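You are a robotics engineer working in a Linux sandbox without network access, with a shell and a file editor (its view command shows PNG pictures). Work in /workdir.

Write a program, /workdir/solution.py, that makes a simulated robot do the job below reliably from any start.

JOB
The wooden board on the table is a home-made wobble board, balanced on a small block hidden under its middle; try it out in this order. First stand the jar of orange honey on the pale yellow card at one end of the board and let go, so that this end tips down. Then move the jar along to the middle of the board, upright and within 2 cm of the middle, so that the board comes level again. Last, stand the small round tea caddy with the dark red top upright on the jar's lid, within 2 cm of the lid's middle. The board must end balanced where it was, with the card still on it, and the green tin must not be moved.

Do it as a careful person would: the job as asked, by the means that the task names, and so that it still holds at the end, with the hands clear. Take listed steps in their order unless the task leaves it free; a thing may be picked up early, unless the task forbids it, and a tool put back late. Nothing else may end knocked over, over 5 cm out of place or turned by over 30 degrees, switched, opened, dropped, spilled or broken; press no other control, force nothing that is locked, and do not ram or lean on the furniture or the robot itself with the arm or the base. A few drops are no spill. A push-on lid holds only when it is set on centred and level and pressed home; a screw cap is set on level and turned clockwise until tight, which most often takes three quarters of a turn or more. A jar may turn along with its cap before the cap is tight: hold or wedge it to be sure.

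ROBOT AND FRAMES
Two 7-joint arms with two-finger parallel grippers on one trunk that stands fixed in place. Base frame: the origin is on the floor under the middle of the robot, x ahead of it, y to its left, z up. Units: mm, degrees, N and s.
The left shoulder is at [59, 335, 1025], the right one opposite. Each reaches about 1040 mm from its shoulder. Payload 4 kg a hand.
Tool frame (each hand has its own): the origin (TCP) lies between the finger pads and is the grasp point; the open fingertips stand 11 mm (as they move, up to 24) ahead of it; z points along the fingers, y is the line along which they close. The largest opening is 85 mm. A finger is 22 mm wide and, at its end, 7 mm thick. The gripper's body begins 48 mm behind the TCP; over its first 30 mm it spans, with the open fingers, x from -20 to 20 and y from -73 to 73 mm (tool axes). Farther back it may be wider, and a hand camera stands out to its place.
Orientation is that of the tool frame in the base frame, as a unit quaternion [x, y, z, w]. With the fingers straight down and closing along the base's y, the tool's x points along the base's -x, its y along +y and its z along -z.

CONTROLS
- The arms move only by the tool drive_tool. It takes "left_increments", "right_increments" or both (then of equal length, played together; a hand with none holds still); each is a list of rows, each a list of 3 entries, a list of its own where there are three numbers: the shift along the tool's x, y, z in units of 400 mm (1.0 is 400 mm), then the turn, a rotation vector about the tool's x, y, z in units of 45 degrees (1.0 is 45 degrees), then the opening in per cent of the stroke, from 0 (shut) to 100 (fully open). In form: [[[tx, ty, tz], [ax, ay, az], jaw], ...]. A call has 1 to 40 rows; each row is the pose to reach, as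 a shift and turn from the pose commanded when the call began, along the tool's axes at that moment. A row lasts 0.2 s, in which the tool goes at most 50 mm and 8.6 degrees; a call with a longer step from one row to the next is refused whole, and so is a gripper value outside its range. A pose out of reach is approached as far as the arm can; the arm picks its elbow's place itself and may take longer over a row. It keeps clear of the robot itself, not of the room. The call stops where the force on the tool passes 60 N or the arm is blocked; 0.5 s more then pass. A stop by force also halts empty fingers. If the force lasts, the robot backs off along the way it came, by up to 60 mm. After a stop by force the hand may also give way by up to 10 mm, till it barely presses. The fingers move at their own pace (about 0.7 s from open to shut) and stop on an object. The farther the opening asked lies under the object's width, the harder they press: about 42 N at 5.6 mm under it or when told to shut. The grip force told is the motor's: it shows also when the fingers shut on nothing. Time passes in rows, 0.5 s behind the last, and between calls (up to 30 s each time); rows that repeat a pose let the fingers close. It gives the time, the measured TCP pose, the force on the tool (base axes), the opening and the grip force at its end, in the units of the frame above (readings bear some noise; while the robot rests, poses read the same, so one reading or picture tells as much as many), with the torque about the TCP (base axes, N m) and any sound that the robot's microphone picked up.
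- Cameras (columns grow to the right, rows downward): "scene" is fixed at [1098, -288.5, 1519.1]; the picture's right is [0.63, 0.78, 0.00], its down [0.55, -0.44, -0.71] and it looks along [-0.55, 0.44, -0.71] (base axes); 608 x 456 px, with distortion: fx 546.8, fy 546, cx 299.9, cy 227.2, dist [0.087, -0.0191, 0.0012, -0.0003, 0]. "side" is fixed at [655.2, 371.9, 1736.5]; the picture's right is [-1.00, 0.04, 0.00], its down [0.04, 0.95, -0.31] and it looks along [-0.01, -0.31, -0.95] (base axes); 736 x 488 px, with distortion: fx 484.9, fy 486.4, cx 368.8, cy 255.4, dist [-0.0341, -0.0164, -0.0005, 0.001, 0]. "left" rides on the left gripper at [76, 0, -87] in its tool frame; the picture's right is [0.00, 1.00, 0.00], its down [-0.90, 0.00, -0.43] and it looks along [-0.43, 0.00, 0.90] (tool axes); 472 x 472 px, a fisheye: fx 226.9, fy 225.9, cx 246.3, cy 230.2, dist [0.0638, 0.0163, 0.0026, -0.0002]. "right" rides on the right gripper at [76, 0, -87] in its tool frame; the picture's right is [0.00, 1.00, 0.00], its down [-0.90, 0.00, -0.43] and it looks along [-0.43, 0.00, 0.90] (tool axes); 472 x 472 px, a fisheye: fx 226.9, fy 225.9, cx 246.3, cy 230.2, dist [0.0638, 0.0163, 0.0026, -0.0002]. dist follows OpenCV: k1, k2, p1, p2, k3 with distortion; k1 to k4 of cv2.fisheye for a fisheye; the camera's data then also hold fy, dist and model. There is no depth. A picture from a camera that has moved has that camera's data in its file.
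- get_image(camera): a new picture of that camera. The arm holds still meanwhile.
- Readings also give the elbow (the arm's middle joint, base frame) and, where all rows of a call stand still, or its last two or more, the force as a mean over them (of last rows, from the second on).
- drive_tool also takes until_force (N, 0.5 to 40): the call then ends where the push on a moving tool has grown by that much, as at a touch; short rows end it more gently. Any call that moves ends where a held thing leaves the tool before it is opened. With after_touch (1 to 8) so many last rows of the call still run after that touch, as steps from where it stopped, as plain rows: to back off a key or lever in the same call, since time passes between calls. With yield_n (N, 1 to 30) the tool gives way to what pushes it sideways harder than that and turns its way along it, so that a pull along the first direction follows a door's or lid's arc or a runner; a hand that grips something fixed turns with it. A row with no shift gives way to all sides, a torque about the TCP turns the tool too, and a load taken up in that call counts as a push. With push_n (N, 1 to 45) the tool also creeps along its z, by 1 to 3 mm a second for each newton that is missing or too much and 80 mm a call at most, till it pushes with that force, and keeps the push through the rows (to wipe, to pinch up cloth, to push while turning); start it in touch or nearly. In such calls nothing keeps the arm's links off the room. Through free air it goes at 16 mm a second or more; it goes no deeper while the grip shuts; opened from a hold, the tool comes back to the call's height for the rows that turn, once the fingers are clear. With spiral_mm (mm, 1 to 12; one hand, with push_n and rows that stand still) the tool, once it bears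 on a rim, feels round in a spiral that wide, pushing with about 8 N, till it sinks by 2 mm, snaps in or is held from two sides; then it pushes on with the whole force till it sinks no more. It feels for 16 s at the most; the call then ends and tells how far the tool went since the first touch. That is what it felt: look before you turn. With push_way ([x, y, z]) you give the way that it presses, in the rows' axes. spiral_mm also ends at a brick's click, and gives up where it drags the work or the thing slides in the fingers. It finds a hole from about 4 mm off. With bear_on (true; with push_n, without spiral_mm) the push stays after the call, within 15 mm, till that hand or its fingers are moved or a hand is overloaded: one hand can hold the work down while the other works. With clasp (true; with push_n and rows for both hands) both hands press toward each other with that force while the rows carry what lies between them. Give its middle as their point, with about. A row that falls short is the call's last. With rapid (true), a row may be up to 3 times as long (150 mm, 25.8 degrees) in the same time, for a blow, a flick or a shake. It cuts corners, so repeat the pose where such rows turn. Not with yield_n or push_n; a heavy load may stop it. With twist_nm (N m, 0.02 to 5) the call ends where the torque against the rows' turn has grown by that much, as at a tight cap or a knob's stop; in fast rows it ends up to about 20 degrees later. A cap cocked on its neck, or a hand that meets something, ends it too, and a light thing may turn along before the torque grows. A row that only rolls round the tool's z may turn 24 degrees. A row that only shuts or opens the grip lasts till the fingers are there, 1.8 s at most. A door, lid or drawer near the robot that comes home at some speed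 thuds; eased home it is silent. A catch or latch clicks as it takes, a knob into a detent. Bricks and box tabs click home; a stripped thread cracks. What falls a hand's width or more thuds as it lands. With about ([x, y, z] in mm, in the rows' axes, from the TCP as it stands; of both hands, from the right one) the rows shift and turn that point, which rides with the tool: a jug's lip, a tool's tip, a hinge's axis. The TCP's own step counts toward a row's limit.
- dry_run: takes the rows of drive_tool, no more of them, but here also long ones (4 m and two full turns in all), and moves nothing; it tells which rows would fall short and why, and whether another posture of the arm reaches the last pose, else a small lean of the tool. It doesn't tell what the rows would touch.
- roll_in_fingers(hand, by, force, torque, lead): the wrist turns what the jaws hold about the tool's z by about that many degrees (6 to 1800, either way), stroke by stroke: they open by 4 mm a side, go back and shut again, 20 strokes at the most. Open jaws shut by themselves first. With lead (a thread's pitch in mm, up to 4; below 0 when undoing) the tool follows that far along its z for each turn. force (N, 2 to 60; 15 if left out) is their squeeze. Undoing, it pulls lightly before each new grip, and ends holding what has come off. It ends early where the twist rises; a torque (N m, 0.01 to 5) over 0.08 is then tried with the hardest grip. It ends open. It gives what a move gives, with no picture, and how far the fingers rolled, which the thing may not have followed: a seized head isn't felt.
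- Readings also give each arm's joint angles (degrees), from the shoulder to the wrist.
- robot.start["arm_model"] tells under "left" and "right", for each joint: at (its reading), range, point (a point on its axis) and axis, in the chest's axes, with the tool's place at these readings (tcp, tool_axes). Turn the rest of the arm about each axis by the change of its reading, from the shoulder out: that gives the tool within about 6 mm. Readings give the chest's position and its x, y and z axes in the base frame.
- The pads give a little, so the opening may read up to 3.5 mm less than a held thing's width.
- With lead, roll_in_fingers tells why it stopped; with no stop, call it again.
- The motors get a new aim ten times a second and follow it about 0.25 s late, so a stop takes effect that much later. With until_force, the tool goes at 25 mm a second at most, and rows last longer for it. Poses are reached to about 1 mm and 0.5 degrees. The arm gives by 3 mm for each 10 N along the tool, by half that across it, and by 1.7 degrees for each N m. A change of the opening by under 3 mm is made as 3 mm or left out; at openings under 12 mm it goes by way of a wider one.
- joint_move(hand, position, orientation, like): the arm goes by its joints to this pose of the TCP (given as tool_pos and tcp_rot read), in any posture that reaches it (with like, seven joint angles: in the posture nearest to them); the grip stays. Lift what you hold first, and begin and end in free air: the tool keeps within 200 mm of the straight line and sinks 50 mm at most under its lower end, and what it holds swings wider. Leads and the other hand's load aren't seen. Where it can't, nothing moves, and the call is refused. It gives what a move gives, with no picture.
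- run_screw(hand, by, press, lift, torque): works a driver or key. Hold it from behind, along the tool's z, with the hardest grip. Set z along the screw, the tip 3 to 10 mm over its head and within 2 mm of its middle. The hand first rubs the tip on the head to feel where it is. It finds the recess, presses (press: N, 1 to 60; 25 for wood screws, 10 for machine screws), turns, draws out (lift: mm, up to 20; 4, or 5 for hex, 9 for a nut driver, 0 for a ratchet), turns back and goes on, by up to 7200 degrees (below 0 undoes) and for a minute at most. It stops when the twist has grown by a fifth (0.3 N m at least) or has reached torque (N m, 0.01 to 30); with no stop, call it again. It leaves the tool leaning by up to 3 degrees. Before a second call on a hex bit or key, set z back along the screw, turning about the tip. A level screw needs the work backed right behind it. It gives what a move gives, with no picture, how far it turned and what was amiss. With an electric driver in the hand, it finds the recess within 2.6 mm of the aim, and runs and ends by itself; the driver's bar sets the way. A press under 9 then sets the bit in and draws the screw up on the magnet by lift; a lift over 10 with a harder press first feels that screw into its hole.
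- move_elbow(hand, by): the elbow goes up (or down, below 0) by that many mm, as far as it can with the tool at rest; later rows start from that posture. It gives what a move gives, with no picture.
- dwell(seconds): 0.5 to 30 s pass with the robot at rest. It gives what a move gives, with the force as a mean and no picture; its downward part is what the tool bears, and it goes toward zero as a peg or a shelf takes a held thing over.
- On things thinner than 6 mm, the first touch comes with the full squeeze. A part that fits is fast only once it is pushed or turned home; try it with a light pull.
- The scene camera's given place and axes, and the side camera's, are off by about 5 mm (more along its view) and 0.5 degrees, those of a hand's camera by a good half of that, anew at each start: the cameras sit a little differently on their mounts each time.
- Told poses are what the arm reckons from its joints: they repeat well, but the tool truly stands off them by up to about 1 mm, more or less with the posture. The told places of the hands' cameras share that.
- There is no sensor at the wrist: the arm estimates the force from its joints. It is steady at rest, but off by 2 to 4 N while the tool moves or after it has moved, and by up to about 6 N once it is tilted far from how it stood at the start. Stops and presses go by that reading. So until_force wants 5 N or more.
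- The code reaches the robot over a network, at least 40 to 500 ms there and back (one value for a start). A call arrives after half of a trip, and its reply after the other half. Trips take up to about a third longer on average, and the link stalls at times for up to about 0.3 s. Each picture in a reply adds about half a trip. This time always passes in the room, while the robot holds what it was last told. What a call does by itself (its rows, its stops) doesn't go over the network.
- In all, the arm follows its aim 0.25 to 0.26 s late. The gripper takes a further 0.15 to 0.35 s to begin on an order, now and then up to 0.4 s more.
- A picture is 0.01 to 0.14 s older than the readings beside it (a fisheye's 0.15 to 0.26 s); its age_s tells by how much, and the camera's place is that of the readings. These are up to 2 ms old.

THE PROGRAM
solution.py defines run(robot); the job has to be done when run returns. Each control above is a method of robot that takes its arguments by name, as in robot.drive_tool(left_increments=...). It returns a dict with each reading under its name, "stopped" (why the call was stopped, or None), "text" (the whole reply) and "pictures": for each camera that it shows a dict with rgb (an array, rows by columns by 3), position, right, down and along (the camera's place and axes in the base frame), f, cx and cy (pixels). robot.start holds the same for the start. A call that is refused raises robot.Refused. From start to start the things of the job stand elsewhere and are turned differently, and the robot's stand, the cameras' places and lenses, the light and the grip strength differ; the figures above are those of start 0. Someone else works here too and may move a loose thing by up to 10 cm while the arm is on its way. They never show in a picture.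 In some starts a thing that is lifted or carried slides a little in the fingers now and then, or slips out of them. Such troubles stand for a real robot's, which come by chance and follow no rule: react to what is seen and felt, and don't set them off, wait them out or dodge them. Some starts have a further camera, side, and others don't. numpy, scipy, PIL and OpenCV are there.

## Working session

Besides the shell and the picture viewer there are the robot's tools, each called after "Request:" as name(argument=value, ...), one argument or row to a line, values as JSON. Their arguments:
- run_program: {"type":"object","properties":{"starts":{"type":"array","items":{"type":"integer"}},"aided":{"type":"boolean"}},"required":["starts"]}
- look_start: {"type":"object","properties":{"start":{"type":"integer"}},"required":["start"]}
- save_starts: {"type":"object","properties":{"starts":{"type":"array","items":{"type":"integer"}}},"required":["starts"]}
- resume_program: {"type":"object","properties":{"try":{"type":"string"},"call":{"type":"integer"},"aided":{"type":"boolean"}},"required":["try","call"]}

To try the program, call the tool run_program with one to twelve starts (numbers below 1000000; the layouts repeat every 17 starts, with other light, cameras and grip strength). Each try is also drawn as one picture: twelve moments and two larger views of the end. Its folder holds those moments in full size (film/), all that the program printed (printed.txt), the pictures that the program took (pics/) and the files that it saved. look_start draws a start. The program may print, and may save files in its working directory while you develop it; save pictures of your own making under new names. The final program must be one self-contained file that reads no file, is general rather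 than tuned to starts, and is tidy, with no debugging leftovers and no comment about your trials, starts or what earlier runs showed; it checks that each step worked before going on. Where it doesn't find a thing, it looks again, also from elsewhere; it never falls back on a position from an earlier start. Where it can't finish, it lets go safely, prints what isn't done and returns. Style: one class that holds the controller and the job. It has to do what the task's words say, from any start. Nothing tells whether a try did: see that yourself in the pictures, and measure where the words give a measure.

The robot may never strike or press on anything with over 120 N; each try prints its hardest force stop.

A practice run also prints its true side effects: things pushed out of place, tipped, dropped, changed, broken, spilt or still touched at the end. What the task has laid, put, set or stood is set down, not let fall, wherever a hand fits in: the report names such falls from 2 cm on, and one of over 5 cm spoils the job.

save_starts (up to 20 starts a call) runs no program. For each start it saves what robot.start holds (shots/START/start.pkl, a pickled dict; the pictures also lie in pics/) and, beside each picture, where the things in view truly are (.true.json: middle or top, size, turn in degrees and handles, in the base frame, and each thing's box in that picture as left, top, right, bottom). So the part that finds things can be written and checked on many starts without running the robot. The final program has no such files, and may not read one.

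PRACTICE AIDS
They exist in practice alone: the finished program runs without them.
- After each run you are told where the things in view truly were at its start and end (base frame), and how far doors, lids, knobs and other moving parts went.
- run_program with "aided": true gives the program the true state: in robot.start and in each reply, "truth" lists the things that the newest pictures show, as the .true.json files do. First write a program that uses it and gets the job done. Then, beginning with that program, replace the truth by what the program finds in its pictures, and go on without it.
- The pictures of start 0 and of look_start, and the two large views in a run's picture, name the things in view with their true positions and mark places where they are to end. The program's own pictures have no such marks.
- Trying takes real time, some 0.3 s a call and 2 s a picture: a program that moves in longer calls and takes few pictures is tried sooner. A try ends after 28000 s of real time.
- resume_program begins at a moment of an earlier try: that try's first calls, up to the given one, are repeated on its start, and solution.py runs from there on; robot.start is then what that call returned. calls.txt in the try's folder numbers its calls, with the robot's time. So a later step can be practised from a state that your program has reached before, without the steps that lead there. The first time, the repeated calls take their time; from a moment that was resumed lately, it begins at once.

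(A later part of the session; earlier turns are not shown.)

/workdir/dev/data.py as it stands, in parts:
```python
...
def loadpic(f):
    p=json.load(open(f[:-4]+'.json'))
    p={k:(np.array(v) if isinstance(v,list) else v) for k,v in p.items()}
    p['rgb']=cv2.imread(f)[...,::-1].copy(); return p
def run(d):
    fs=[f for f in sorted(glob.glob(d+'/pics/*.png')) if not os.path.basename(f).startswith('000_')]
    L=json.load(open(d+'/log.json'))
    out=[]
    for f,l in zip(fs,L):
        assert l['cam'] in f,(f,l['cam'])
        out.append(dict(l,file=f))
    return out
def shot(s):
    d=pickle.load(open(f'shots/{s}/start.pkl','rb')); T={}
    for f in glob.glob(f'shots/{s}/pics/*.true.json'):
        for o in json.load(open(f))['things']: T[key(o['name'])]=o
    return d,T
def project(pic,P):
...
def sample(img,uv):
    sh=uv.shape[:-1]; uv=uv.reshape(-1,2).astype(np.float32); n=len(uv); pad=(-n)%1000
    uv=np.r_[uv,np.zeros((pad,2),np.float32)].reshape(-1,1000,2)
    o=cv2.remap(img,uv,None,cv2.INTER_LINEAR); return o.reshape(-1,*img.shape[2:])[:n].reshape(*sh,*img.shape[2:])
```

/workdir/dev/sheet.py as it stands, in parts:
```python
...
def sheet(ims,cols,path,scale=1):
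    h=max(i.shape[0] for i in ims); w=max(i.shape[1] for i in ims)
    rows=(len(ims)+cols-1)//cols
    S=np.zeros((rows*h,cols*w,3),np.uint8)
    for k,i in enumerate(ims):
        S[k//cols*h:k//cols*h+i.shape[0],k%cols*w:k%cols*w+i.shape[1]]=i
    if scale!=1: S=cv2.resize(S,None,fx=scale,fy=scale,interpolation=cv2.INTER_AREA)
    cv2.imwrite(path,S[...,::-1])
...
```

```bash
cd /workdir; ls; ls runs; cat runs/007_start*/out.txt | sed 's/  */ /g; s/stopped in row/STOP/' | cut -c1-220
```

```text
dev
pics
runs
shots
solution.py
start0
002_start0
003_start0
004_start1
004_start10
004_start11
004_start12
004_start2
004_start3
004_start4
004_start5
004_start6
004_start7
004_start8
004_start9
005_start11
005_start2
005_start6
005_start7
005_start8
005_start9
007_start0
007_start1
007_start4
deep 13.1 p [ 699.5 -152.7 803.1] miss [-0.5 0.3 6.1] rel [ 0.5 -0.3 -8.1] 0 w 85.2 0.0 F [1.5, 0.6, -0.2] STOP 29
grip 15.2 p [ 699.3 -152.8 811.6] miss [0. 0.2 0. ] rel [ 0.7 -0.2 -16.6] 0 w 66.8 41.9 F [0.9, 0.9, -1.3] 
grip 16.2 p [ 701. -153.5 819.7] miss [ 1. -0.5 -1.3] rel [ 0. 0.5 -16.7] 0 w 66.8 42.6 F [0.6, 1.0, -4.4] 
free 2 18.2 p [ 700.8 -178.5 821.7] miss [ 0.8 54.5 0.7] rel [ 2.2 -0.5 -26.7] 0 w 68.0 0.1 F [2.0, 1.4, 0.2] STOP 7 
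free 2 19.3 p [ 700.5 -175.6 821.8] miss [ 0.5 -22.6 0.8] rel [ 1.5 0.6 -26.8] 0 w 66.4 41.1 F [2.2, 0.2, 0.6] STOP 3 
free 2.5 20.3 p [ 700.1 -177.2 821.7] miss [ 0.1 55.8 0.7] rel [ 1.9 0.2 -26.7] 0 w 66.4 41.3 F [0.2, 1.0, 0.2] STOP 2 
free 2.5 21.4 p [ 700.7 -176.3 821.6] miss [ 0.7 -23.3 0.6] rel [ 2.3 0.3 -26.6] 0 w 66.4 41.3 F [2.6, 2.0, 0.7] STOP 2 
free 3 22.4 p [ 700.4 -176.7 821.6] miss [ 0.4 56.3 0.6] rel [ 2.6 0.7 -26.6] 0 w 66.4 41.4 F [1.4, 0.0, 1.7] STOP 2 
free 3 23.5 p [ 700. -173. 821.6] miss [ 0. -20. 0.6] rel [ 2. 0. -26.6] 0 w 66.4 40.8 F [2.3, 2.2, 0.6] STOP 3 
free 4 24.9 p [ 700.2 -186.1 821.5] miss [ 0.2 46.9 0.5] rel [ 1.8 0.1 -26.5] 0 w 66.4 41.4 F [2.2, 0.6, 2.1] STOP 5 
free 4 26.4 p [ 700.3 -170.5 821.8] miss [ 0.3 -17.5 0.8] rel [ 1.7 0.5 -26.8] 0 w 66.4 41.4 F [1.7, 2.2, 2.4] STOP 5 
ramp 3 28.6 p [ 700.7 -153.8 821.5] miss [ 0.7 99.2 16.5] rel [ 2.3 0.8 -26.5] 0 w 66.4 41.8 F [0.7, 0.2, 2.2] STOP 2 
ramp 4 31.6 p [ 701.8 -153.3 821.6] miss [ 1.8 99.7 16.6] rel [ 2.2 0.3 -26.6] 0 w 66.4 41.7 F [0.7, 0.6, -1.9] STOP 2 
drop 34.5 p [ 701.5 -154.1 821.7] miss rel [ 2.5 0.1 -26.7] 0 w 66.4 41.2 F [2.2, 1.1, -1.7] STOP 3 
deep 14.2 p [ 586.1 -272.4 802.7] miss [ 0.1 -0.4 5.7] rel [-0.1 0.4 -7.7] 0 w 85.2 0.0 F [0.5, -0.2, 0.3] STOP 28
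grip 16.8 p [ 585.5 -271.7 811.9] miss [0.2 0.4 1.2] rel [ 0.5 -0.3 -16.9] 0 w 68.8 32.2 F [-1.3, -0.6, -0.1] 
grip 18.4 p [ 586.4 -271.8 820.3] miss [ 0.4 0.2 -0.7] rel [ 0.6 -0.2 -17.3] 0 w 68.8 31.5 F [-0.8, 1.2, -3.9] 
free 2 20.2 p [ 586.5 -287.7 820.1] miss [ 0.5 64.3 -0.9] rel [ 0.5 -0.3 -17.1] 0 w 68.8 31.2 F [-0.2, -0.4, -4.4] STOP 5 
free 2 21.8 p [ 585.4 -272.3 821. ] miss [-0.6 -0.3 0. ] rel [ 0.6 0.3 -17. ] 0 w 68.8 31.9 F [0.5, -0.7, -2.7] 
free 2.5 23.9 p [ 585.8 -294.7 821.5] miss [-0.2 57.3 0.5] rel [ 1.2 -0.3 -16.5] 1 w 68.8 31.9 F [0.0, 0.9, -5.2] STOP 6 
free 2.5 25.7 p [ 585.8 -272.2 820.9] miss [-0.2 -0.2 -0.1] rel [ 1.2 0.2 -16.9] 0 w 68.8 31.8 F [0.9, -0.7, -6.1] 
free 3 28.2 p [ 586.2 -304.9 820.6] miss [ 0.2 47.1 -0.4] rel [ 0.8 -0.1 -16.6] 0 w 68.8 31.6 F [1.1, 0.1, -3.7] STOP 8 
free 3 30.4 p [ 586.2 -272.2 820.3] miss [ 0.2 -0.2 -0.7] rel [ 0.8 0.2 -16.3] 0 w 68.8 32.1 F [-1.2, 1.1, -4.1] 
free 4 34.4 p [ 586.1 -351.6 821.6] miss [0.1 0.4 0.6] rel [ 0.9 -0.4 -16.6] 0 w 68.8 31.9 F [0.6, -0.5, -4.7] 
free 4 38.3 p [ 585.9 -272. 820.8] miss [-0.1 0. -0.2] rel [ 1.1 0. -16.8] 0 w 68.8 31.5 F [0.2, 0.3, -3.3] 
ramp 3 42.3 p [ 585.4 -315.2 812. ] miss [-0.6 56.8 7. ] rel [ 0.6 0.2 -17. ] 0 w 68.8 31.4 F [-0.3, 0.0, 0.3] STOP 11
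ramp 4 48.8 p [ 586.2 -323. 811.7] miss [ 0.2 49. 6.7] rel [ 0.8 0. -16.7] 0 w 68.8 31.8 F [-1.6, -0.2, 0.0] STOP 12
drop 54.4 p [ 586.7 -295.1 819.9] miss rel [ 0.3 0.1 -24.9] 0 w 67.2 31.7 F [0.5, -0.1, 1.2] STOP 7 
deep 13.2 p [ 567.1 -157.1 803.6] miss [ 1.1 -0.1 6.6] rel [-1.1 0.1 -8.6] 0 w 85.3 0.0 F [4.6, -0.2, 4.0] STOP 29
grip 15.3 p [ 564.8 -157.3 810.9] miss [ 0. -0.1 0.2] rel [ 1.2 0.3 -15.9] 0 w 69.9 41.7 F [4.5, 1.8, 2.0] 
grip 16.7 p [ 566.5 -156.9 821.1] miss [0.5 0.1 0.1] rel [ 1.5 -0.1 -16.1] 1 w 69.9 41.8 F [4.6, -1.4, -1.6] 
free 2 17.9 p [ 566.9 -162.9 820.5] miss [ 0.9 74.1 -0.5] rel [ 1.1 -0.1 -15.5] 1 w 69.9 41.8 F [4.7, -0.6, 0.6] STOP 3 
free 2 18.9 p [ 565.6 -156.8 821.2] miss [-0.4 0.2 0.2] rel [ 1.4 0.8 -16.2] 1 w 69.9 41.5 F [4.1, -1.3, -0.4] 
free 2.5 19.9 p [ 565.8 -160.7 821. ] miss [-0.2 76.3 0. ] rel [ 1.2 0.7 -16. ] 1 w 69.9 42.7 F [5.2, -0.5, -1.3] STOP 3 
free 2.5 20.7 p [ 566.2 -156.4 821.7] miss [0.2 0.6 0.7] rel [ 0.8 0.4 -15.7] 0 w 69.9 41.7 F [5.3, -1.4, -0.3] 
free 3 22.5 p [ 566.1 -178.7 821. ] miss [ 0.1 58.3 0. ] rel [ 0.9 0.7 -16. ] 0 w 69.9 41.8 F [2.9, -0.5, 0.2] STOP 7 
free 3 24.1 p [ 565.9 -157.6 821. ] miss [-0.1 -0.6 0. ] rel [ 1.1 0.6 -16. ] 1 w 69.9 42.5 F [3.6, -0.6, -1.2] 
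free 4 27.1 p [ 566.3 -210.1 821.6] miss [ 0.3 26.9 0.6] rel [ 0.7 0.1 -15.6] 0 w 69.9 42.0 F [4.2, 1.3, -0.2] STOP 12
free 4 28.6 p [ 565.8 -196.6 821. ] miss [ -0.2 -39.6 0. ] rel [ 1.2 0.6 -16. ] 1 w 69.9 41.7 F [5.0, 0.4, -2.1] STOP 4 
ramp 3 32.1 p [ 565.6 -176.4 813. ] miss [-0.4 80.6 8. ] rel [ 1.4 0.4 -16. ] 0 w 69.9 41.7 F [2.5, 0.4, -1.5] STOP 6 
ramp 4 36.4 p [ 566.1 -186.6 812.7] miss [ 0.1 70.4 7.7] rel [ 0.9 0.6 -15.7] 1 w 69.9 41.8 F [4.6, 0.4, 0.2] STOP 8 
drop 39.9 p [ 566. -165.9 817.3] miss rel [ 1. -0.1 -16.3] 0 w 69.9 41.8 F [4.5, 0.1, -0.5] STOP 4 
```

```bash
cd /workdir; cat solution.py; echo ------; cat dev/base.py; echo -----; cat dev/data.py; echo ----; cat dev/sheet.py; echo ----; cat dev/t3.py
```

```text
import numpy as np
from scipy.spatial.transform import Rotation as Rot, Slerp
np.set_printoptions(precision=1,suppress=True)
def frame(az,tilt):
    a,t=np.radians([az,tilt])
    h=np.array([np.cos(a),np.sin(a),0]); up=np.array([0,0,1.])
    z=h*np.sin(t)-up*np.cos(t); x=h*np.cos(t)+up*np.sin(t)
    return Rot.from_matrix(np.c_[x,np.cross(z,x),z])
class C:
    def __init__(s,robot): s.r=robot; s.st=robot.start; s.cmd={h:s.pose(h) for h in('left','right')}; s.jaw={'left':100,'right':100}
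    def pose(s,h): return np.array(s.st[h+'_tool_pos']),Rot.from_quat(s.st[h+'_tcp_rot'])
    def rows(s,h,ways,jaw,step=35,turn=7.5):
        p0,R0=s.cmd[h]; p,R=p0,R0; rows=[]
        for q,Q in ways:
            q=np.array(q,float); rv=(R.inv()*Q).as_rotvec()
            n=max(1,int(np.ceil(max(np.linalg.norm(q-p)/step,np.degrees(np.linalg.norm(rv))/turn))))
            for k in range(1,n+1):
                pp=p+(q-p)*k/n; RR=R*Rot.from_rotvec(rv*k/n)
                rows.append([(R0.inv().apply(pp-p0)/400).tolist(),((R0.inv()*RR).as_rotvec(degrees=True)/45).tolist(),jaw])
            p,R=q,Q
        return rows
    def go(s,h,ways,jaw=None,step=35,turn=7.5,**k):
        if jaw is not None: s.jaw[h]=jaw
        s.st=s.r.drive_tool(**{h+'_increments':s.rows(h,ways,s.jaw[h],step,turn)},**k)
        s.cmd[h]=s.pose(h)
        s.show(h,np.array(ways[-1][0]))
    def show(s,h,w=''):
        extra={k:v for k,v in s.st.items() if not k.startswith(('left','right','chest','text','truth','pictures','clock','stopped'))}
        print(h,'->',w,s.st['stopped'],s.st['clock'],s.st[h+'_tool_pos'],'F',s.st[h+'_force'],'T',s.st[h+'_ft_torque'],'w',s.st[h+'_gripper_width'],s.st[h+'_grip_force'],extra)
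    def grip(s,h,jaw): s.go(h,[s.cmd[h]]*2,jaw)
    def dwell(s,h,t=.5): s.st=s.r.dwell(seconds=t); s.show(h,'dwell')
    def truth(s,*cams,show=True):
        T={}
        for c in cams:
            r=s.r.get_image(camera=c)
            for o in r['truth']:
                for k in('jar','card','board','caddy','tin'):
                    if k in o['name']: T[k]=o
        if show:
            for k,o in T.items():
                if k!='tin': print('     ',k,o['centre'],o['yaw'],o['tilt'],o['foot_top_z'])
        return T
    def flip(s,h,to,R):
        p,Q=s.cmd[h]
        sg=-np.sign(s.st[h+'_joint angles'][6])*(1 if h=='left' else -1)
        s.go(h,[(p,Q*Rot.from_rotvec([0,0,90*sg],degrees=True)),(to,R)])
Z=np.array([0,0,1.])
SH={'left':np.array([59,335.]),'right':np.array([59,-335.])}
def az(h,p): d=np.array(p[:2])-SH[h]; return np.degrees(np.arctan2(d[1],d[0]))
class D(C):
    last={}; out=open('out.txt','w'); tag=''
    def show(s,h,w=''):
        s.note(s.st)
        p,R=s.pose(h); o=s.last.get('jar')
        if o and s.tag: print(s.tag,s.st['clock'],'p',p,'miss',p-w if len(w) else '','rel',np.array(o['centre'])-p,o['tilt'],'w',s.st[h+'_gripper_width'],s.st[h+'_grip_force'],'F',s.st[h+'_force'],(s.st['stopped'] or '')[:17],file=s.out,flush=True)
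    def note(s,r):
        for o in r.get('truth',[]):
            k=[k for k in('jar','card','board','caddy','tin') if k in o['name']][0]
            s.last[k]=o
def run(robot):
    c=D(robot); c.note(robot.start); h='right'
    j=np.array(c.last['jar']['centre']); R=frame(az(h,j),30)
    c.flip(h,[*j[:2],1000],R)
    c.note(robot.get_image(camera=h))
    g=j+Z*(45-29)
    c.go(h,[(g+Z*70,R)],100)
    c.tag='deep'; c.go(h,[(g-Z*14,R)],step=3,until_force=6)
    c.tag=''; c.go(h,[(g,R)]); c.tag='grip'; c.grip(h,66); robot.get_image(camera=h)
    c.go(h,[(g+Z*10,R)],step=5)
    for k,th in enumerate((2,2,2.5,2.5,3,3,4,4)):
        c.tag=f'free {th}'; c.go(h,[(g+Z*10+[0,-80*(1-k%2),0],R)],step=5,until_force=th)
    for th in (3,4):
        c.tag=''; c.go(h,[(g+Z*4,R)],step=8)
        c.tag=f'ramp {th}'; c.go(h,[(g-Z*6+[0,-100,0],R)],step=5,until_force=th)
        c.tag=''; c.go(h,[(c.cmd[h][0]+Z*10,R)],step=8)
    c.go(h,[(g+Z*6,R)],step=8)
    rows=c.rows(h,[(g+Z*6+[0,-100,0],R)],66,5)
    for r in rows[5:6]: r[2]=90
    c.tag='drop'; c.st=robot.drive_tool(right_increments=rows,until_force=3); c.show(h)
------
import numpy as np
from scipy.spatial.transform import Rotation as Rot, Slerp
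np.set_printoptions(precision=1,suppress=True)
def frame(az,tilt):
    a,t=np.radians([az,tilt])
    h=np.array([np.cos(a),np.sin(a),0]); up=np.array([0,0,1.])
    z=h*np.sin(t)-up*np.cos(t); x=h*np.cos(t)+up*np.sin(t)
    return Rot.from_matrix(np.c_[x,np.cross(z,x),z])
class C:
    def __init__(s,robot): s.r=robot; s.st=robot.start; s.cmd={h:s.pose(h) for h in('left','right')}; s.jaw={'left':100,'right':100}
    def pose(s,h): return np.array(s.st[h+'_tool_pos']),Rot.from_quat(s.st[h+'_tcp_rot'])
    def rows(s,h,ways,jaw,step=35,turn=7.5):
        p0,R0=s.cmd[h]; p,R=p0,R0; rows=[]
        for q,Q in ways:
            q=np.array(q,float); rv=(R.inv()*Q).as_rotvec()
            n=max(1,int(np.ceil(max(np.linalg.norm(q-p)/step,np.degrees(np.linalg.norm(rv))/turn))))
            for k in range(1,n+1):
                pp=p+(q-p)*k/n; RR=R*Rot.from_rotvec(rv*k/n)
                rows.append([(R0.inv().apply(pp-p0)/400).tolist(),((R0.inv()*RR).as_rotvec(degrees=True)/45).tolist(),jaw])
            p,R=q,Q
        return rows
    def go(s,h,ways,jaw=None,step=35,turn=7.5,**k):
        if jaw is not None: s.jaw[h]=jaw
        s.st=s.r.drive_tool(**{h+'_increments':s.rows(h,ways,s.jaw[h],step,turn)},**k)
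        s.cmd[h]=s.pose(h)
        s.show(h,np.array(ways[-1][0]))
    def show(s,h,w=''):
        extra={k:v for k,v in s.st.items() if not k.startswith(('left','right','chest','text','truth','pictures','clock','stopped'))}
        print(h,'->',w,s.st['stopped'],s.st['clock'],s.st[h+'_tool_pos'],'F',s.st[h+'_force'],'T',s.st[h+'_ft_torque'],'w',s.st[h+'_gripper_width'],s.st[h+'_grip_force'],extra)
    def grip(s,h,jaw): s.go(h,[s.cmd[h]]*2,jaw)
    def dwell(s,h,t=.5): s.st=s.r.dwell(seconds=t); s.show(h,'dwell')
    def truth(s,*cams,show=True):
        T={}
        for c in cams:
            r=s.r.get_image(camera=c)
            for o in r['truth']:
                for k in('jar','card','board','caddy','tin'):
                    if k in o['name']: T[k]=o
        if show:
            for k,o in T.items():
                if k!='tin': print('     ',k,o['centre'],o['yaw'],o['tilt'],o['foot_top_z'])
        return T
    def flip(s,h,to,R):
        p,Q=s.cmd[h]
        sg=-np.sign(s.st[h+'_joint angles'][6])*(1 if h=='left' else -1)
        s.go(h,[(p,Q*Rot.from_rotvec([0,0,90*sg],degrees=True)),(to,R)])
-----
import json,glob,pickle,cv2,numpy as np,os
def key(n): return [k for k in('jar','card','board','caddy','tin') if k in n][0]
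def loadpic(f):
    p=json.load(open(f[:-4]+'.json'))
    p={k:(np.array(v) if isinstance(v,list) else v) for k,v in p.items()}
    p['rgb']=cv2.imread(f)[...,::-1].copy(); return p
def run(d):
    fs=[f for f in sorted(glob.glob(d+'/pics/*.png')) if not os.path.basename(f).startswith('000_')]
    L=json.load(open(d+'/log.json'))
    out=[]
    for f,l in zip(fs,L):
        assert l['cam'] in f,(f,l['cam'])
        out.append(dict(l,file=f))
    return out
def shot(s):
    d=pickle.load(open(f'shots/{s}/start.pkl','rb')); T={}
    for f in glob.glob(f'shots/{s}/pics/*.true.json'):
        for o in json.load(open(f))['things']: T[key(o['name'])]=o
    return d,T
def project(pic,P):
    d=np.asarray(P,float)-pic['position']
    x,y,z=d@pic['right'],d@pic['down'],d@pic['along']; k=pic['dist']
    if pic['model']=='fisheye':
        r=np.hypot(x,y)+1e-9; t=np.arctan2(r,z); t2=t*t
        s=t*(1+t2*(k[0]+t2*(k[1]+t2*(k[2]+t2*k[3]))))/r; u,v=x*s,y*s
    else:
        x,y=x/z,y/z; r2=x*x+y*y; s=1+r2*(k[0]+r2*(k[1]+r2*k[4]))
        u=x*s+2*k[2]*x*y+k[3]*(r2+2*x*x); v=y*s+k[2]*(r2+2*y*y)+2*k[3]*x*y
    return np.stack([pic['cx']+pic['f']*u,pic['cy']+pic['fy']*v],-1)
def sample(img,uv):
    sh=uv.shape[:-1]; uv=uv.reshape(-1,2).astype(np.float32); n=len(uv); pad=(-n)%1000
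    uv=np.r_[uv,np.zeros((pad,2),np.float32)].reshape(-1,1000,2)
    o=cv2.remap(img,uv,None,cv2.INTER_LINEAR); return o.reshape(-1,*img.shape[2:])[:n].reshape(*sh,*img.shape[2:])
----
import pickle,cv2,numpy as np,sys
def sheet(ims,cols,path,scale=1):
    h=max(i.shape[0] for i in ims); w=max(i.shape[1] for i in ims)
    rows=(len(ims)+cols-1)//cols
    S=np.zeros((rows*h,cols*w,3),np.uint8)
    for k,i in enumerate(ims):
        S[k//cols*h:k//cols*h+i.shape[0],k%cols*w:k%cols*w+i.shape[1]]=i
    if scale!=1: S=cv2.resize(S,None,fx=scale,fy=scale,interpolation=cv2.INTER_AREA)
    cv2.imwrite(path,S[...,::-1])
if __name__=='__main__':
    for cam in('scene','side','right','left'):
        ims=[]
        for s in range(17):
            d=pickle.load(open(f'shots/{s}/start.pkl','rb'))
            im=d['pictures'][cam]['rgb'].copy()
            cv2.putText(im,str(s),(10,30),0,1,(255,0,0),2)
            ims.append(im)
        sheet(ims[:9],3,f'dev/{cam}_a.png');sheet(ims[9:],3,f'dev/{cam}_b.png')
----
import sys; sys.path.insert(0,'dev')
from data import *; from sheet import sheet
np.set_printoptions(precision=2,suppress=True,linewidth=160)
def feat(pic):
    L=np.log(cv2.GaussianBlur(pic['rgb'].astype(np.float32),(0,0),.7)+10)
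    X,Y=np.meshgrid(np.arange(560,1100,20),np.arange(-500,500,20)); P=np.stack([X,Y,0*X+750],-1).reshape(-1,3)
    P=P[((P-pic['position'])@pic['along'])/np.linalg.norm(P-pic['position'],axis=1)>.6]
    v=sample(L,project(pic,P)); v=v[v[:,0]>np.log(90)]
    t=np.median(v,0); F=L-t
    return np.dstack([F.mean(2),F[...,0]-F[...,1],F[...,1]-F[...,2]]).astype(np.float32),np.exp(t)-10
S={k:[] for k in('caddy','honey','board','card','tin','table')}
for s in sorted(map(int,os.listdir('shots'))):
    d,T=shot(s)
    if s>100: print(s,list(d['pictures']),T['board']['centre'],T['card']['centre'],T['jar']['centre'],T['caddy']['centre'],d['pictures']['scene']['rgb'].shape,d['pictures']['left']['rgb'].shape,d['pictures']['left']['model'])
    for c in('scene','side'):
        if c not in d['pictures']: continue
        pic=d['pictures'][c]; F,t=feat(pic); S['table'].append(t)
        def add(k,P):
            uv=project(pic,P)
            if (uv>2).all() and (uv<np.array(F.shape[1::-1])-2).all(): S[k].append(np.median(sample(F,uv),0))
        a=np.linspace(0,6.28,20); ring=np.c_[np.cos(a),np.sin(a),0*a]
        add('caddy',np.array(T['caddy']['centre'])+[0,0,20]+ring*13)
        j=np.array(T['jar']['centre']); v=pic['position']-j; b=np.arctan2(v[1],v[0])+np.linspace(-.8,.8,9)
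        if np.hypot(*v[:2])>.5*v[2]: add('honey',j+[0,0,22]+np.c_[np.cos(b),np.sin(b),0*b]*34)
        add('board',np.array(T['board']['centre'])+[0,70,7]+ring*45)
        add('card',np.array(T['card']['centre'])+ring*30)
for k,v in S.items(): print(k,len(v)); print(np.percentile(v,[0,5,50,95,100],axis=0).T)
```

```bash
cd /workdir; cat > dev/v1.py <<'E'
import sys; sys.path.insert(0,'dev')
from data import *; from sheet import sheet
L=run(sys.argv[1]); ims=[]
for l in L:
    if l['cam'] in('left','right'):
        p=loadpic(l['file']); im=p['rgb'].copy(); cv2.putText(im,l['tag']+' '+l['cam'],(5,20),0,.6,(255,0,0),2); ims.append(im)
print(len(ims),[ (l['tag'],l['cam']) for l in L])
sheet(ims[:20],5,'dev/v1.png',.8)
E
python dev/v1.py runs/004_start1; python - <<'E'
import sys; sys.path.insert(0,'/workdir/dev')
import os; os.chdir('/workdir')
from data import *
for s in list(range(17)):
    d,T=shot(s); print(s,[(k,T[k]['centre'][:2],T[k]['size'][0] if k=='jar' else T[k]['yaw'] if k=='card' else '') for k in('jar','card','board','caddy','tin') if k in T])
E
```

```text
22 [('survey', 'scene'), ('survey', 'right'), ('survey', 'left'), ('survey', 'side'), ('board', 'right'), ('hover_jar', 'right'), ('down_jar', 'right'), ('held_jar', 'right'), ('over_card', 'right'), ('over_card', 'scene'), ('released_jar', 'right'), ('tipped', 'scene'), ('tipped', 'right'), ('tipped', 'left'), ('tipped', 'side'), ('hover_jar', 'right'), ('down_jar', 'right'), ('held_jar', 'right'), ('over_mid', 'right'), ('level', 'right'), ('level', 'left'), ('hover_caddy', 'left'), ('down_caddy', 'left'), ('held_caddy', 'left'), ('over_jar', 'left'), ('over_jar', 'scene'), ('end', 'scene'), ('end', 'right'), ('end', 'left'), ('end', 'side')]
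0 [('jar', [700.0, -153.0], 70.0), ('card', [783.0, 0.0], 137.0), ('board', [780.0, 50.0], ''), ('caddy', [779.0, 402.0], '')]
1 [('jar', [586.0, -272.0], 70.0), ('card', [772.0, -25.0], 132.0), ('board', [780.0, 0.0], ''), ('caddy', [533.0, 47.0], '')]
2 [('jar', [695.0, -262.0], 70.0), ('card', [798.0, -69.0], 33.0), ('board', [780.0, 0.0], ''), ('caddy', [777.0, 284.0], '')]
3 [('jar', [800.0, -233.0], 70.0), ('card', [763.0, 64.0], 65.0), ('board', [780.0, 100.0], ''), ('caddy', [887.0, 294.0], '')]
4 [('jar', [566.0, -157.0], 70.0), ('card', [761.0, -70.0], 107.0), ('board', [780.0, -50.0], ''), ('caddy', [752.0, 224.0], '')]
5 [('jar', [723.0, -288.0], 70.0), ('card', [751.0, -104.0], -173.0), ('board', [780.0, -50.0], ''), ('caddy', [625.0, 157.0], '')]
6 [('jar', [673.0, -171.0], 70.0), ('card', [780.0, -30.0], -90.0), ('board', [780.0, 50.0], ''), ('caddy', [720.0, 337.0], '')]
7 [('jar', [611.0, -307.0], 70.0), ('card', [771.0, -95.0], -173.0), ('board', [780.0, -50.0], ''), ('caddy', [582.0, -55.0], '')]
8 [('jar', [761.0, -364.0], 70.0), ('card', [748.0, -71.0], 32.0), ('board', [780.0, 0.0], ''), ('caddy', [834.0, 291.0], '')]
9 [('jar', [637.0, -353.0], 70.0), ('card', [754.0, -88.0], -159.0), ('board', [780.0, -50.0], ''), ('caddy', [686.0, 357.0], '')]
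10 [('jar', [647.0, -266.0], 70.0), ('card', [796.0, -82.0], -99.0), ('board', [780.0, 0.0], ''), ('caddy', [544.0, 85.0], '')]
11 [('jar', [673.0, -282.0], 70.0), ('card', [765.0, -89.0], 55.0), ('board', [780.0, -50.0], ''), ('caddy', [621.0, -50.0], '')]
12 [('jar', [739.0, -212.0], 70.0), ('card', [821.0, -2.0], 22.0), ('board', [780.0, 50.0], ''), ('caddy', [538.0, 451.0], '')]
13 [('jar', [667.0, -383.0], 70.0), ('card', [755.0, -130.0], 74.0), ('board', [780.0, -50.0], ''), ('caddy', [565.0, 151.0], '')]
14 [('jar', [652.0, -262.0], 70.0), ('card', [765.0, -75.0], -58.0), ('board', [780.0, -50.0], ''), ('caddy', [672.0, 335.0], '')]
15 [('jar', [747.0, -219.0], 70.0), ('card', [745.0, -36.0], 71.0), ('board', [780.0, 0.0], ''), ('caddy', [764.0, 497.0], '')]
16 [('jar', [867.0, -350.0], 70.0), ('card', [812.0, -26.0], -91.0), ('board', [780.0, 50.0], ''), ('caddy', [603.0, 534.0], '')]
```

View /workdir/dev/v1.png

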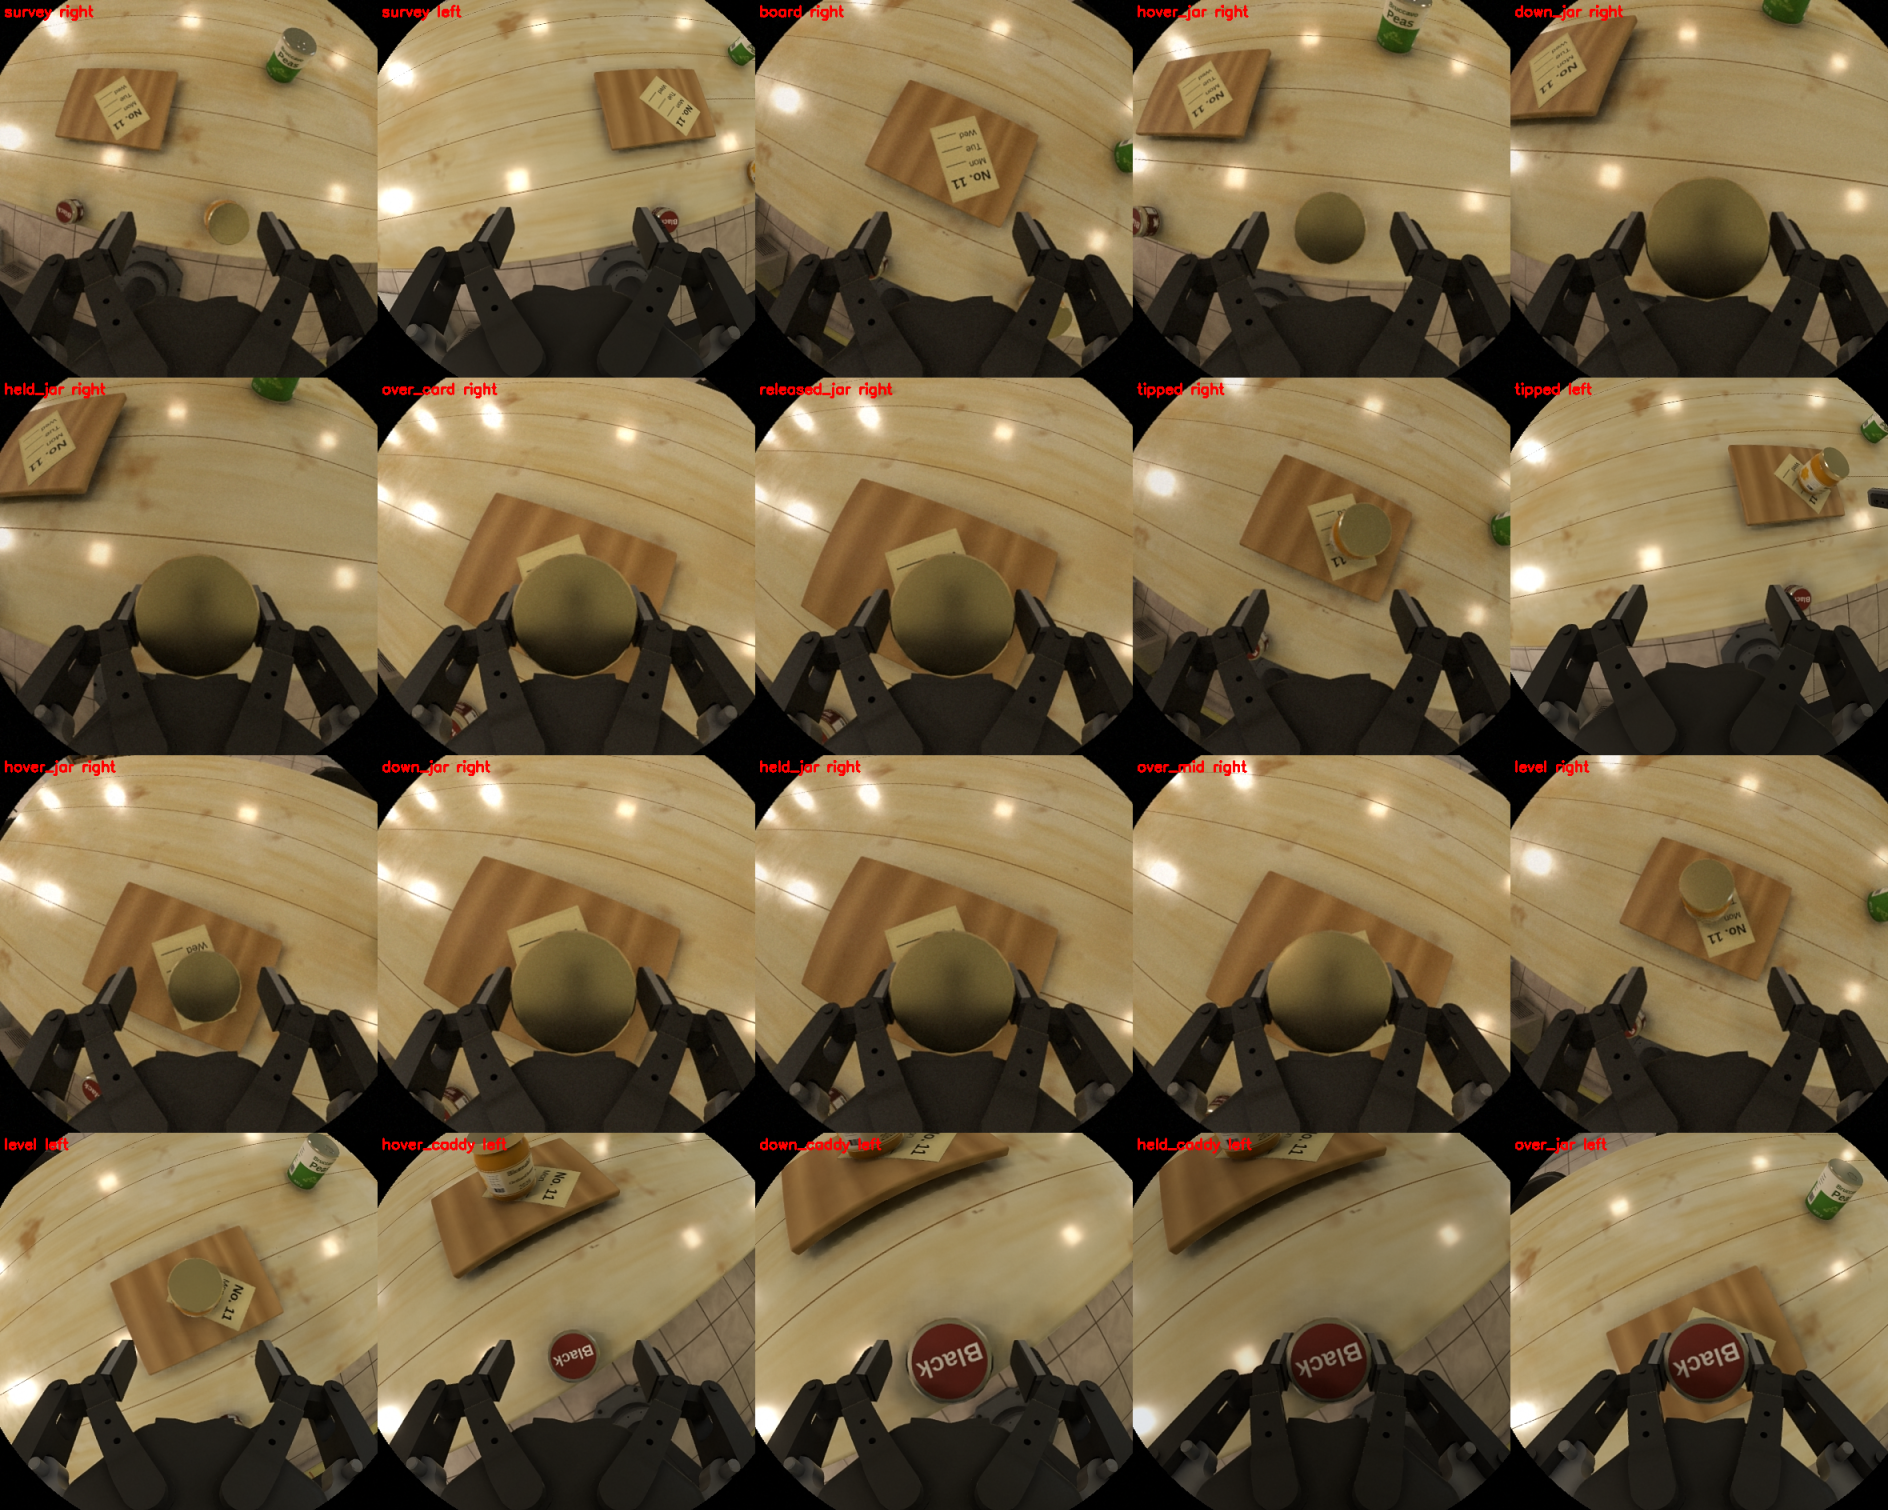

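```bash
cd /workdir; cat > dev/v2.py <<'E'
import sys; sys.path.insert(0,'dev')
from data import *
np.set_printoptions(precision=2,suppress=True,linewidth=160)
def ref(pic):
    L=np.log(cv2.GaussianBlur(pic['rgb'].astype(np.float32),(0,0),.7)+10)
    X,Y=np.meshgrid(np.arange(560,1100,20),np.arange(-500,500,20)); P=np.stack([X,Y,0*X+750],-1).reshape(-1,3)
    P=P[((P-pic['position'])@pic['along'])/np.linalg.norm(P-pic['position'],axis=1)>.6]
    v=sample(L,project(pic,P)); v=v[v[:,0]>np.log(90)]
    t=np.median(v,0); return np.array([t.mean(),t[0]-t[1],t[1]-t[2]]),len(v)
for s in (1,5):
  for l in run(f'runs/004_start{s}'):
    if l['cam']=='right': print(s,l['tag'],*ref(loadpic(l['file'])))
l=run('runs/004_start1')[7]; print(l['truth']); print(l['st'].keys()); print({k:v for k,v in loadpic(l['file']).items() if k!='rgb'})
d,T=shot(1); print(d.keys()); print(d['arm_model'])
E
python dev/v2.py
```

```text
1 survey [4.96 0.15 0.38] 968
1 board [4.92 0.15 0.38] 972
1 hover_jar [4.94 0.14 0.38] 669
1 down_jar [4.92 0.14 0.37] 400
1 held_jar [4.89 0.14 0.37] 398
1 over_card [5.02 0.15 0.37] 657
1 released_jar [4.96 0.14 0.37] 573
1 tipped [4.87 0.15 0.38] 970
1 hover_jar [4.99 0.15 0.37] 828
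1 down_jar [5.01 0.15 0.37] 573
1 held_jar [4.96 0.14 0.37] 576
1 over_mid [4.96 0.15 0.38] 563
1 level [4.9  0.15 0.38] 974
1 end [4.93 0.15 0.38] 858
5 survey [5.18 0.16 0.37] 973
5 board [5.16 0.16 0.37] 986
5 hover_jar [5.14 0.16 0.37] 622
5 hover_jar [5.08 0.16 0.37] 702
5 hover_jar [5.2  0.16 0.37] 717
5 down_jar [5.18 0.16 0.39] 439
5 held_jar [5.13 0.16 0.38] 441
5 over_card [5.18 0.16 0.37] 682
5 released_jar [5.22 0.16 0.37] 593
5 tipped [5.12 0.16 0.37] 977
5 hover_jar [5.23 0.16 0.37] 878
5 down_jar [5.16 0.16 0.37] 584
5 held_jar [5.19 0.16 0.37] 583
5 over_mid [5.19 0.16 0.37] 566
5 level [5.23 0.15 0.37] 985
5 end [5.22 0.16 0.36] 872
{'jar': {'name': 'sealed jar of orchard honey', 'centre': [586.0, -272.0, 795.0], 'size': [70.0, 67.0, 90.0], 'yaw': -130.0, 'tilt': 0, 'foot_top_z': [750.0, 840.0]}, 'card': {'name': 'time card 11', 'centre': [772.0, -25.0, 778.0], 'size': [80.0, 130.0, 1.0], 'yaw': 132.0, 'tilt': 0, 'foot_top_z': [778.0, 779.0]}, 'board': {'name': 'bread board', 'centre': [780.0, 0.0, 771.0], 'size': [180.0, 260.0, 14.0], 'yaw': 180.0, 'tilt': 0, 'foot_top_z': [764.0, 778.0]}, 'caddy': {'name': 'caddy of black tea', 'centre': [533.0, 47.0, 770.0], 'size': [52.0, 52.0, 40.0], 'yaw': 79.0, 'tilt': 0, 'foot_top_z': [750.0, 790.0]}, 'tin': {'name': 'tin of peas', 'centre': [950.0, -361.0, 805.0], 'size': [74.0, 74.0, 110.0], 'yaw': 180.0, 'tilt': 0, 'foot_top_z': [750.0, 860.0]}}
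dict_keys(['left_tool_pos', 'left_tcp_rot', 'left_force', 'left_mean force', 'left_ft_torque', 'left_gripper_width', 'left_grip_force', 'left_joint angles', 'left_elbow', 'right_tool_pos', 'right_tcp_rot', 'right_force', 'right_mean force', 'right_ft_torque', 'right_gripper_width', 'right_grip_force', 'right_joint angles', 'right_elbow', "right joints allow a turn about the tool's z of"])
{'position': array([ 598.6, -270.6,  933.5]), 'right': array([ 0.12, -0.99, -0.  ]), 'down': array([-0.98, -0.12, -0.16]), 'along': array([ 0.16,  0.02, -0.99]), 'f': 226.9, 'cx': 246.3, 'cy': 230.2, 'fy': 225.9, 'dist': array([ 0.06,  0.02,  0.  , -0.  ]), 'model': 'fisheye', 'age_s': 0.241}
dict_keys(['stopped', 'text', 'clock', 'left_tool_pos', 'left_tcp_rot', 'left_force', 'left_ft_torque', 'left_gripper_width', 'left_grip_force', 'left_joint angles', 'left_elbow', 'right_tool_pos', 'right_tcp_rot', 'right_force', 'right_ft_torque', 'right_gripper_width', 'right_grip_force', 'right_joint angles', 'right_elbow', 'chest position', 'chest axes', 'pictures', 'arm_model'])
{'left': {'at': [13.05, 21.57, -25.8, 79.05, 9.31, 81.48, 141.36], 'range': [[-175.0, 175.0], [-126.0, 126.0], [-175.0, 175.0], [2.0, 145.0], [-175.0, 175.0], [-117.0, 117.0], [-175.0, 175.0]], 'point': [[60.0, 330.0, -128.4], [61.2, 335.2, 0.0], [138.0, 324.0, 195.6], [209.5, 301.5, 392.3], [366.7, 167.7, 362.4], [448.4, 102.2, 346.7], [448.3, 102.1, 179.2]], 'axis': [[0.0, 0.0, -1.0], [0.2258, 0.9742, 0.0], [0.3581, -0.083, 0.93], [0.5977, 0.7856, -0.16], [0.7723, -0.6177, -0.1484], [0.6246, 0.7809, 0.0], [-0.0002, 0.0001, -1.0]], 'slides': [False, False, False, False, False, False, False], 'tcp': [448.2, 102.1, 37.2], 'tool_axes': [[-1.0, 0.0003, 0.0002], [0.0003, 1.0, 0.0001], [-0.0002, 0.0001, -1.0]]}, 'right': {'at':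 [-52.26, 35.04, -91.14, 90.19, 35.05, 90.48, 141.21], 'range': [[-175.0, 175.0], [-126.0, 126.0], [-175.0, 175.0], [2.0, 145.0], [-175.0, 175.0], [-117.0, 117.0], [-175.0, 175.0]], 'point': [[60.0, -330.0, -128.4], [55.8, -333.3, 0.0], [124.6, -432.7, 172.3], [195.3, -524.2, 348.2], [354.4, -389.6, 353.6], [436.9, -323.1, 354.6], [436.9, -323.0, 187.1]], 'axis': [[0.0, 0.0, 1.0], [0.7908, 0.612, 0.0], [-0.3514, 0.454, -0.8188], [-0.5167, 0.6352, 0.574], [-0.7796, -0.6263, -0.0087], [-0.6263, 0.7796, -0.0004], [-0.0005, 0.0001, 1.0]], 'slides': [False, False, False, False, False, False, False], 'tcp': [436.9, -323.0, 45.1], 'tool_axes': [[-1.0, 0.0002, -0.0005], [0.0002, 1.0, -0.0001], [0.0005, -0.0001, -1.0]]}}
```

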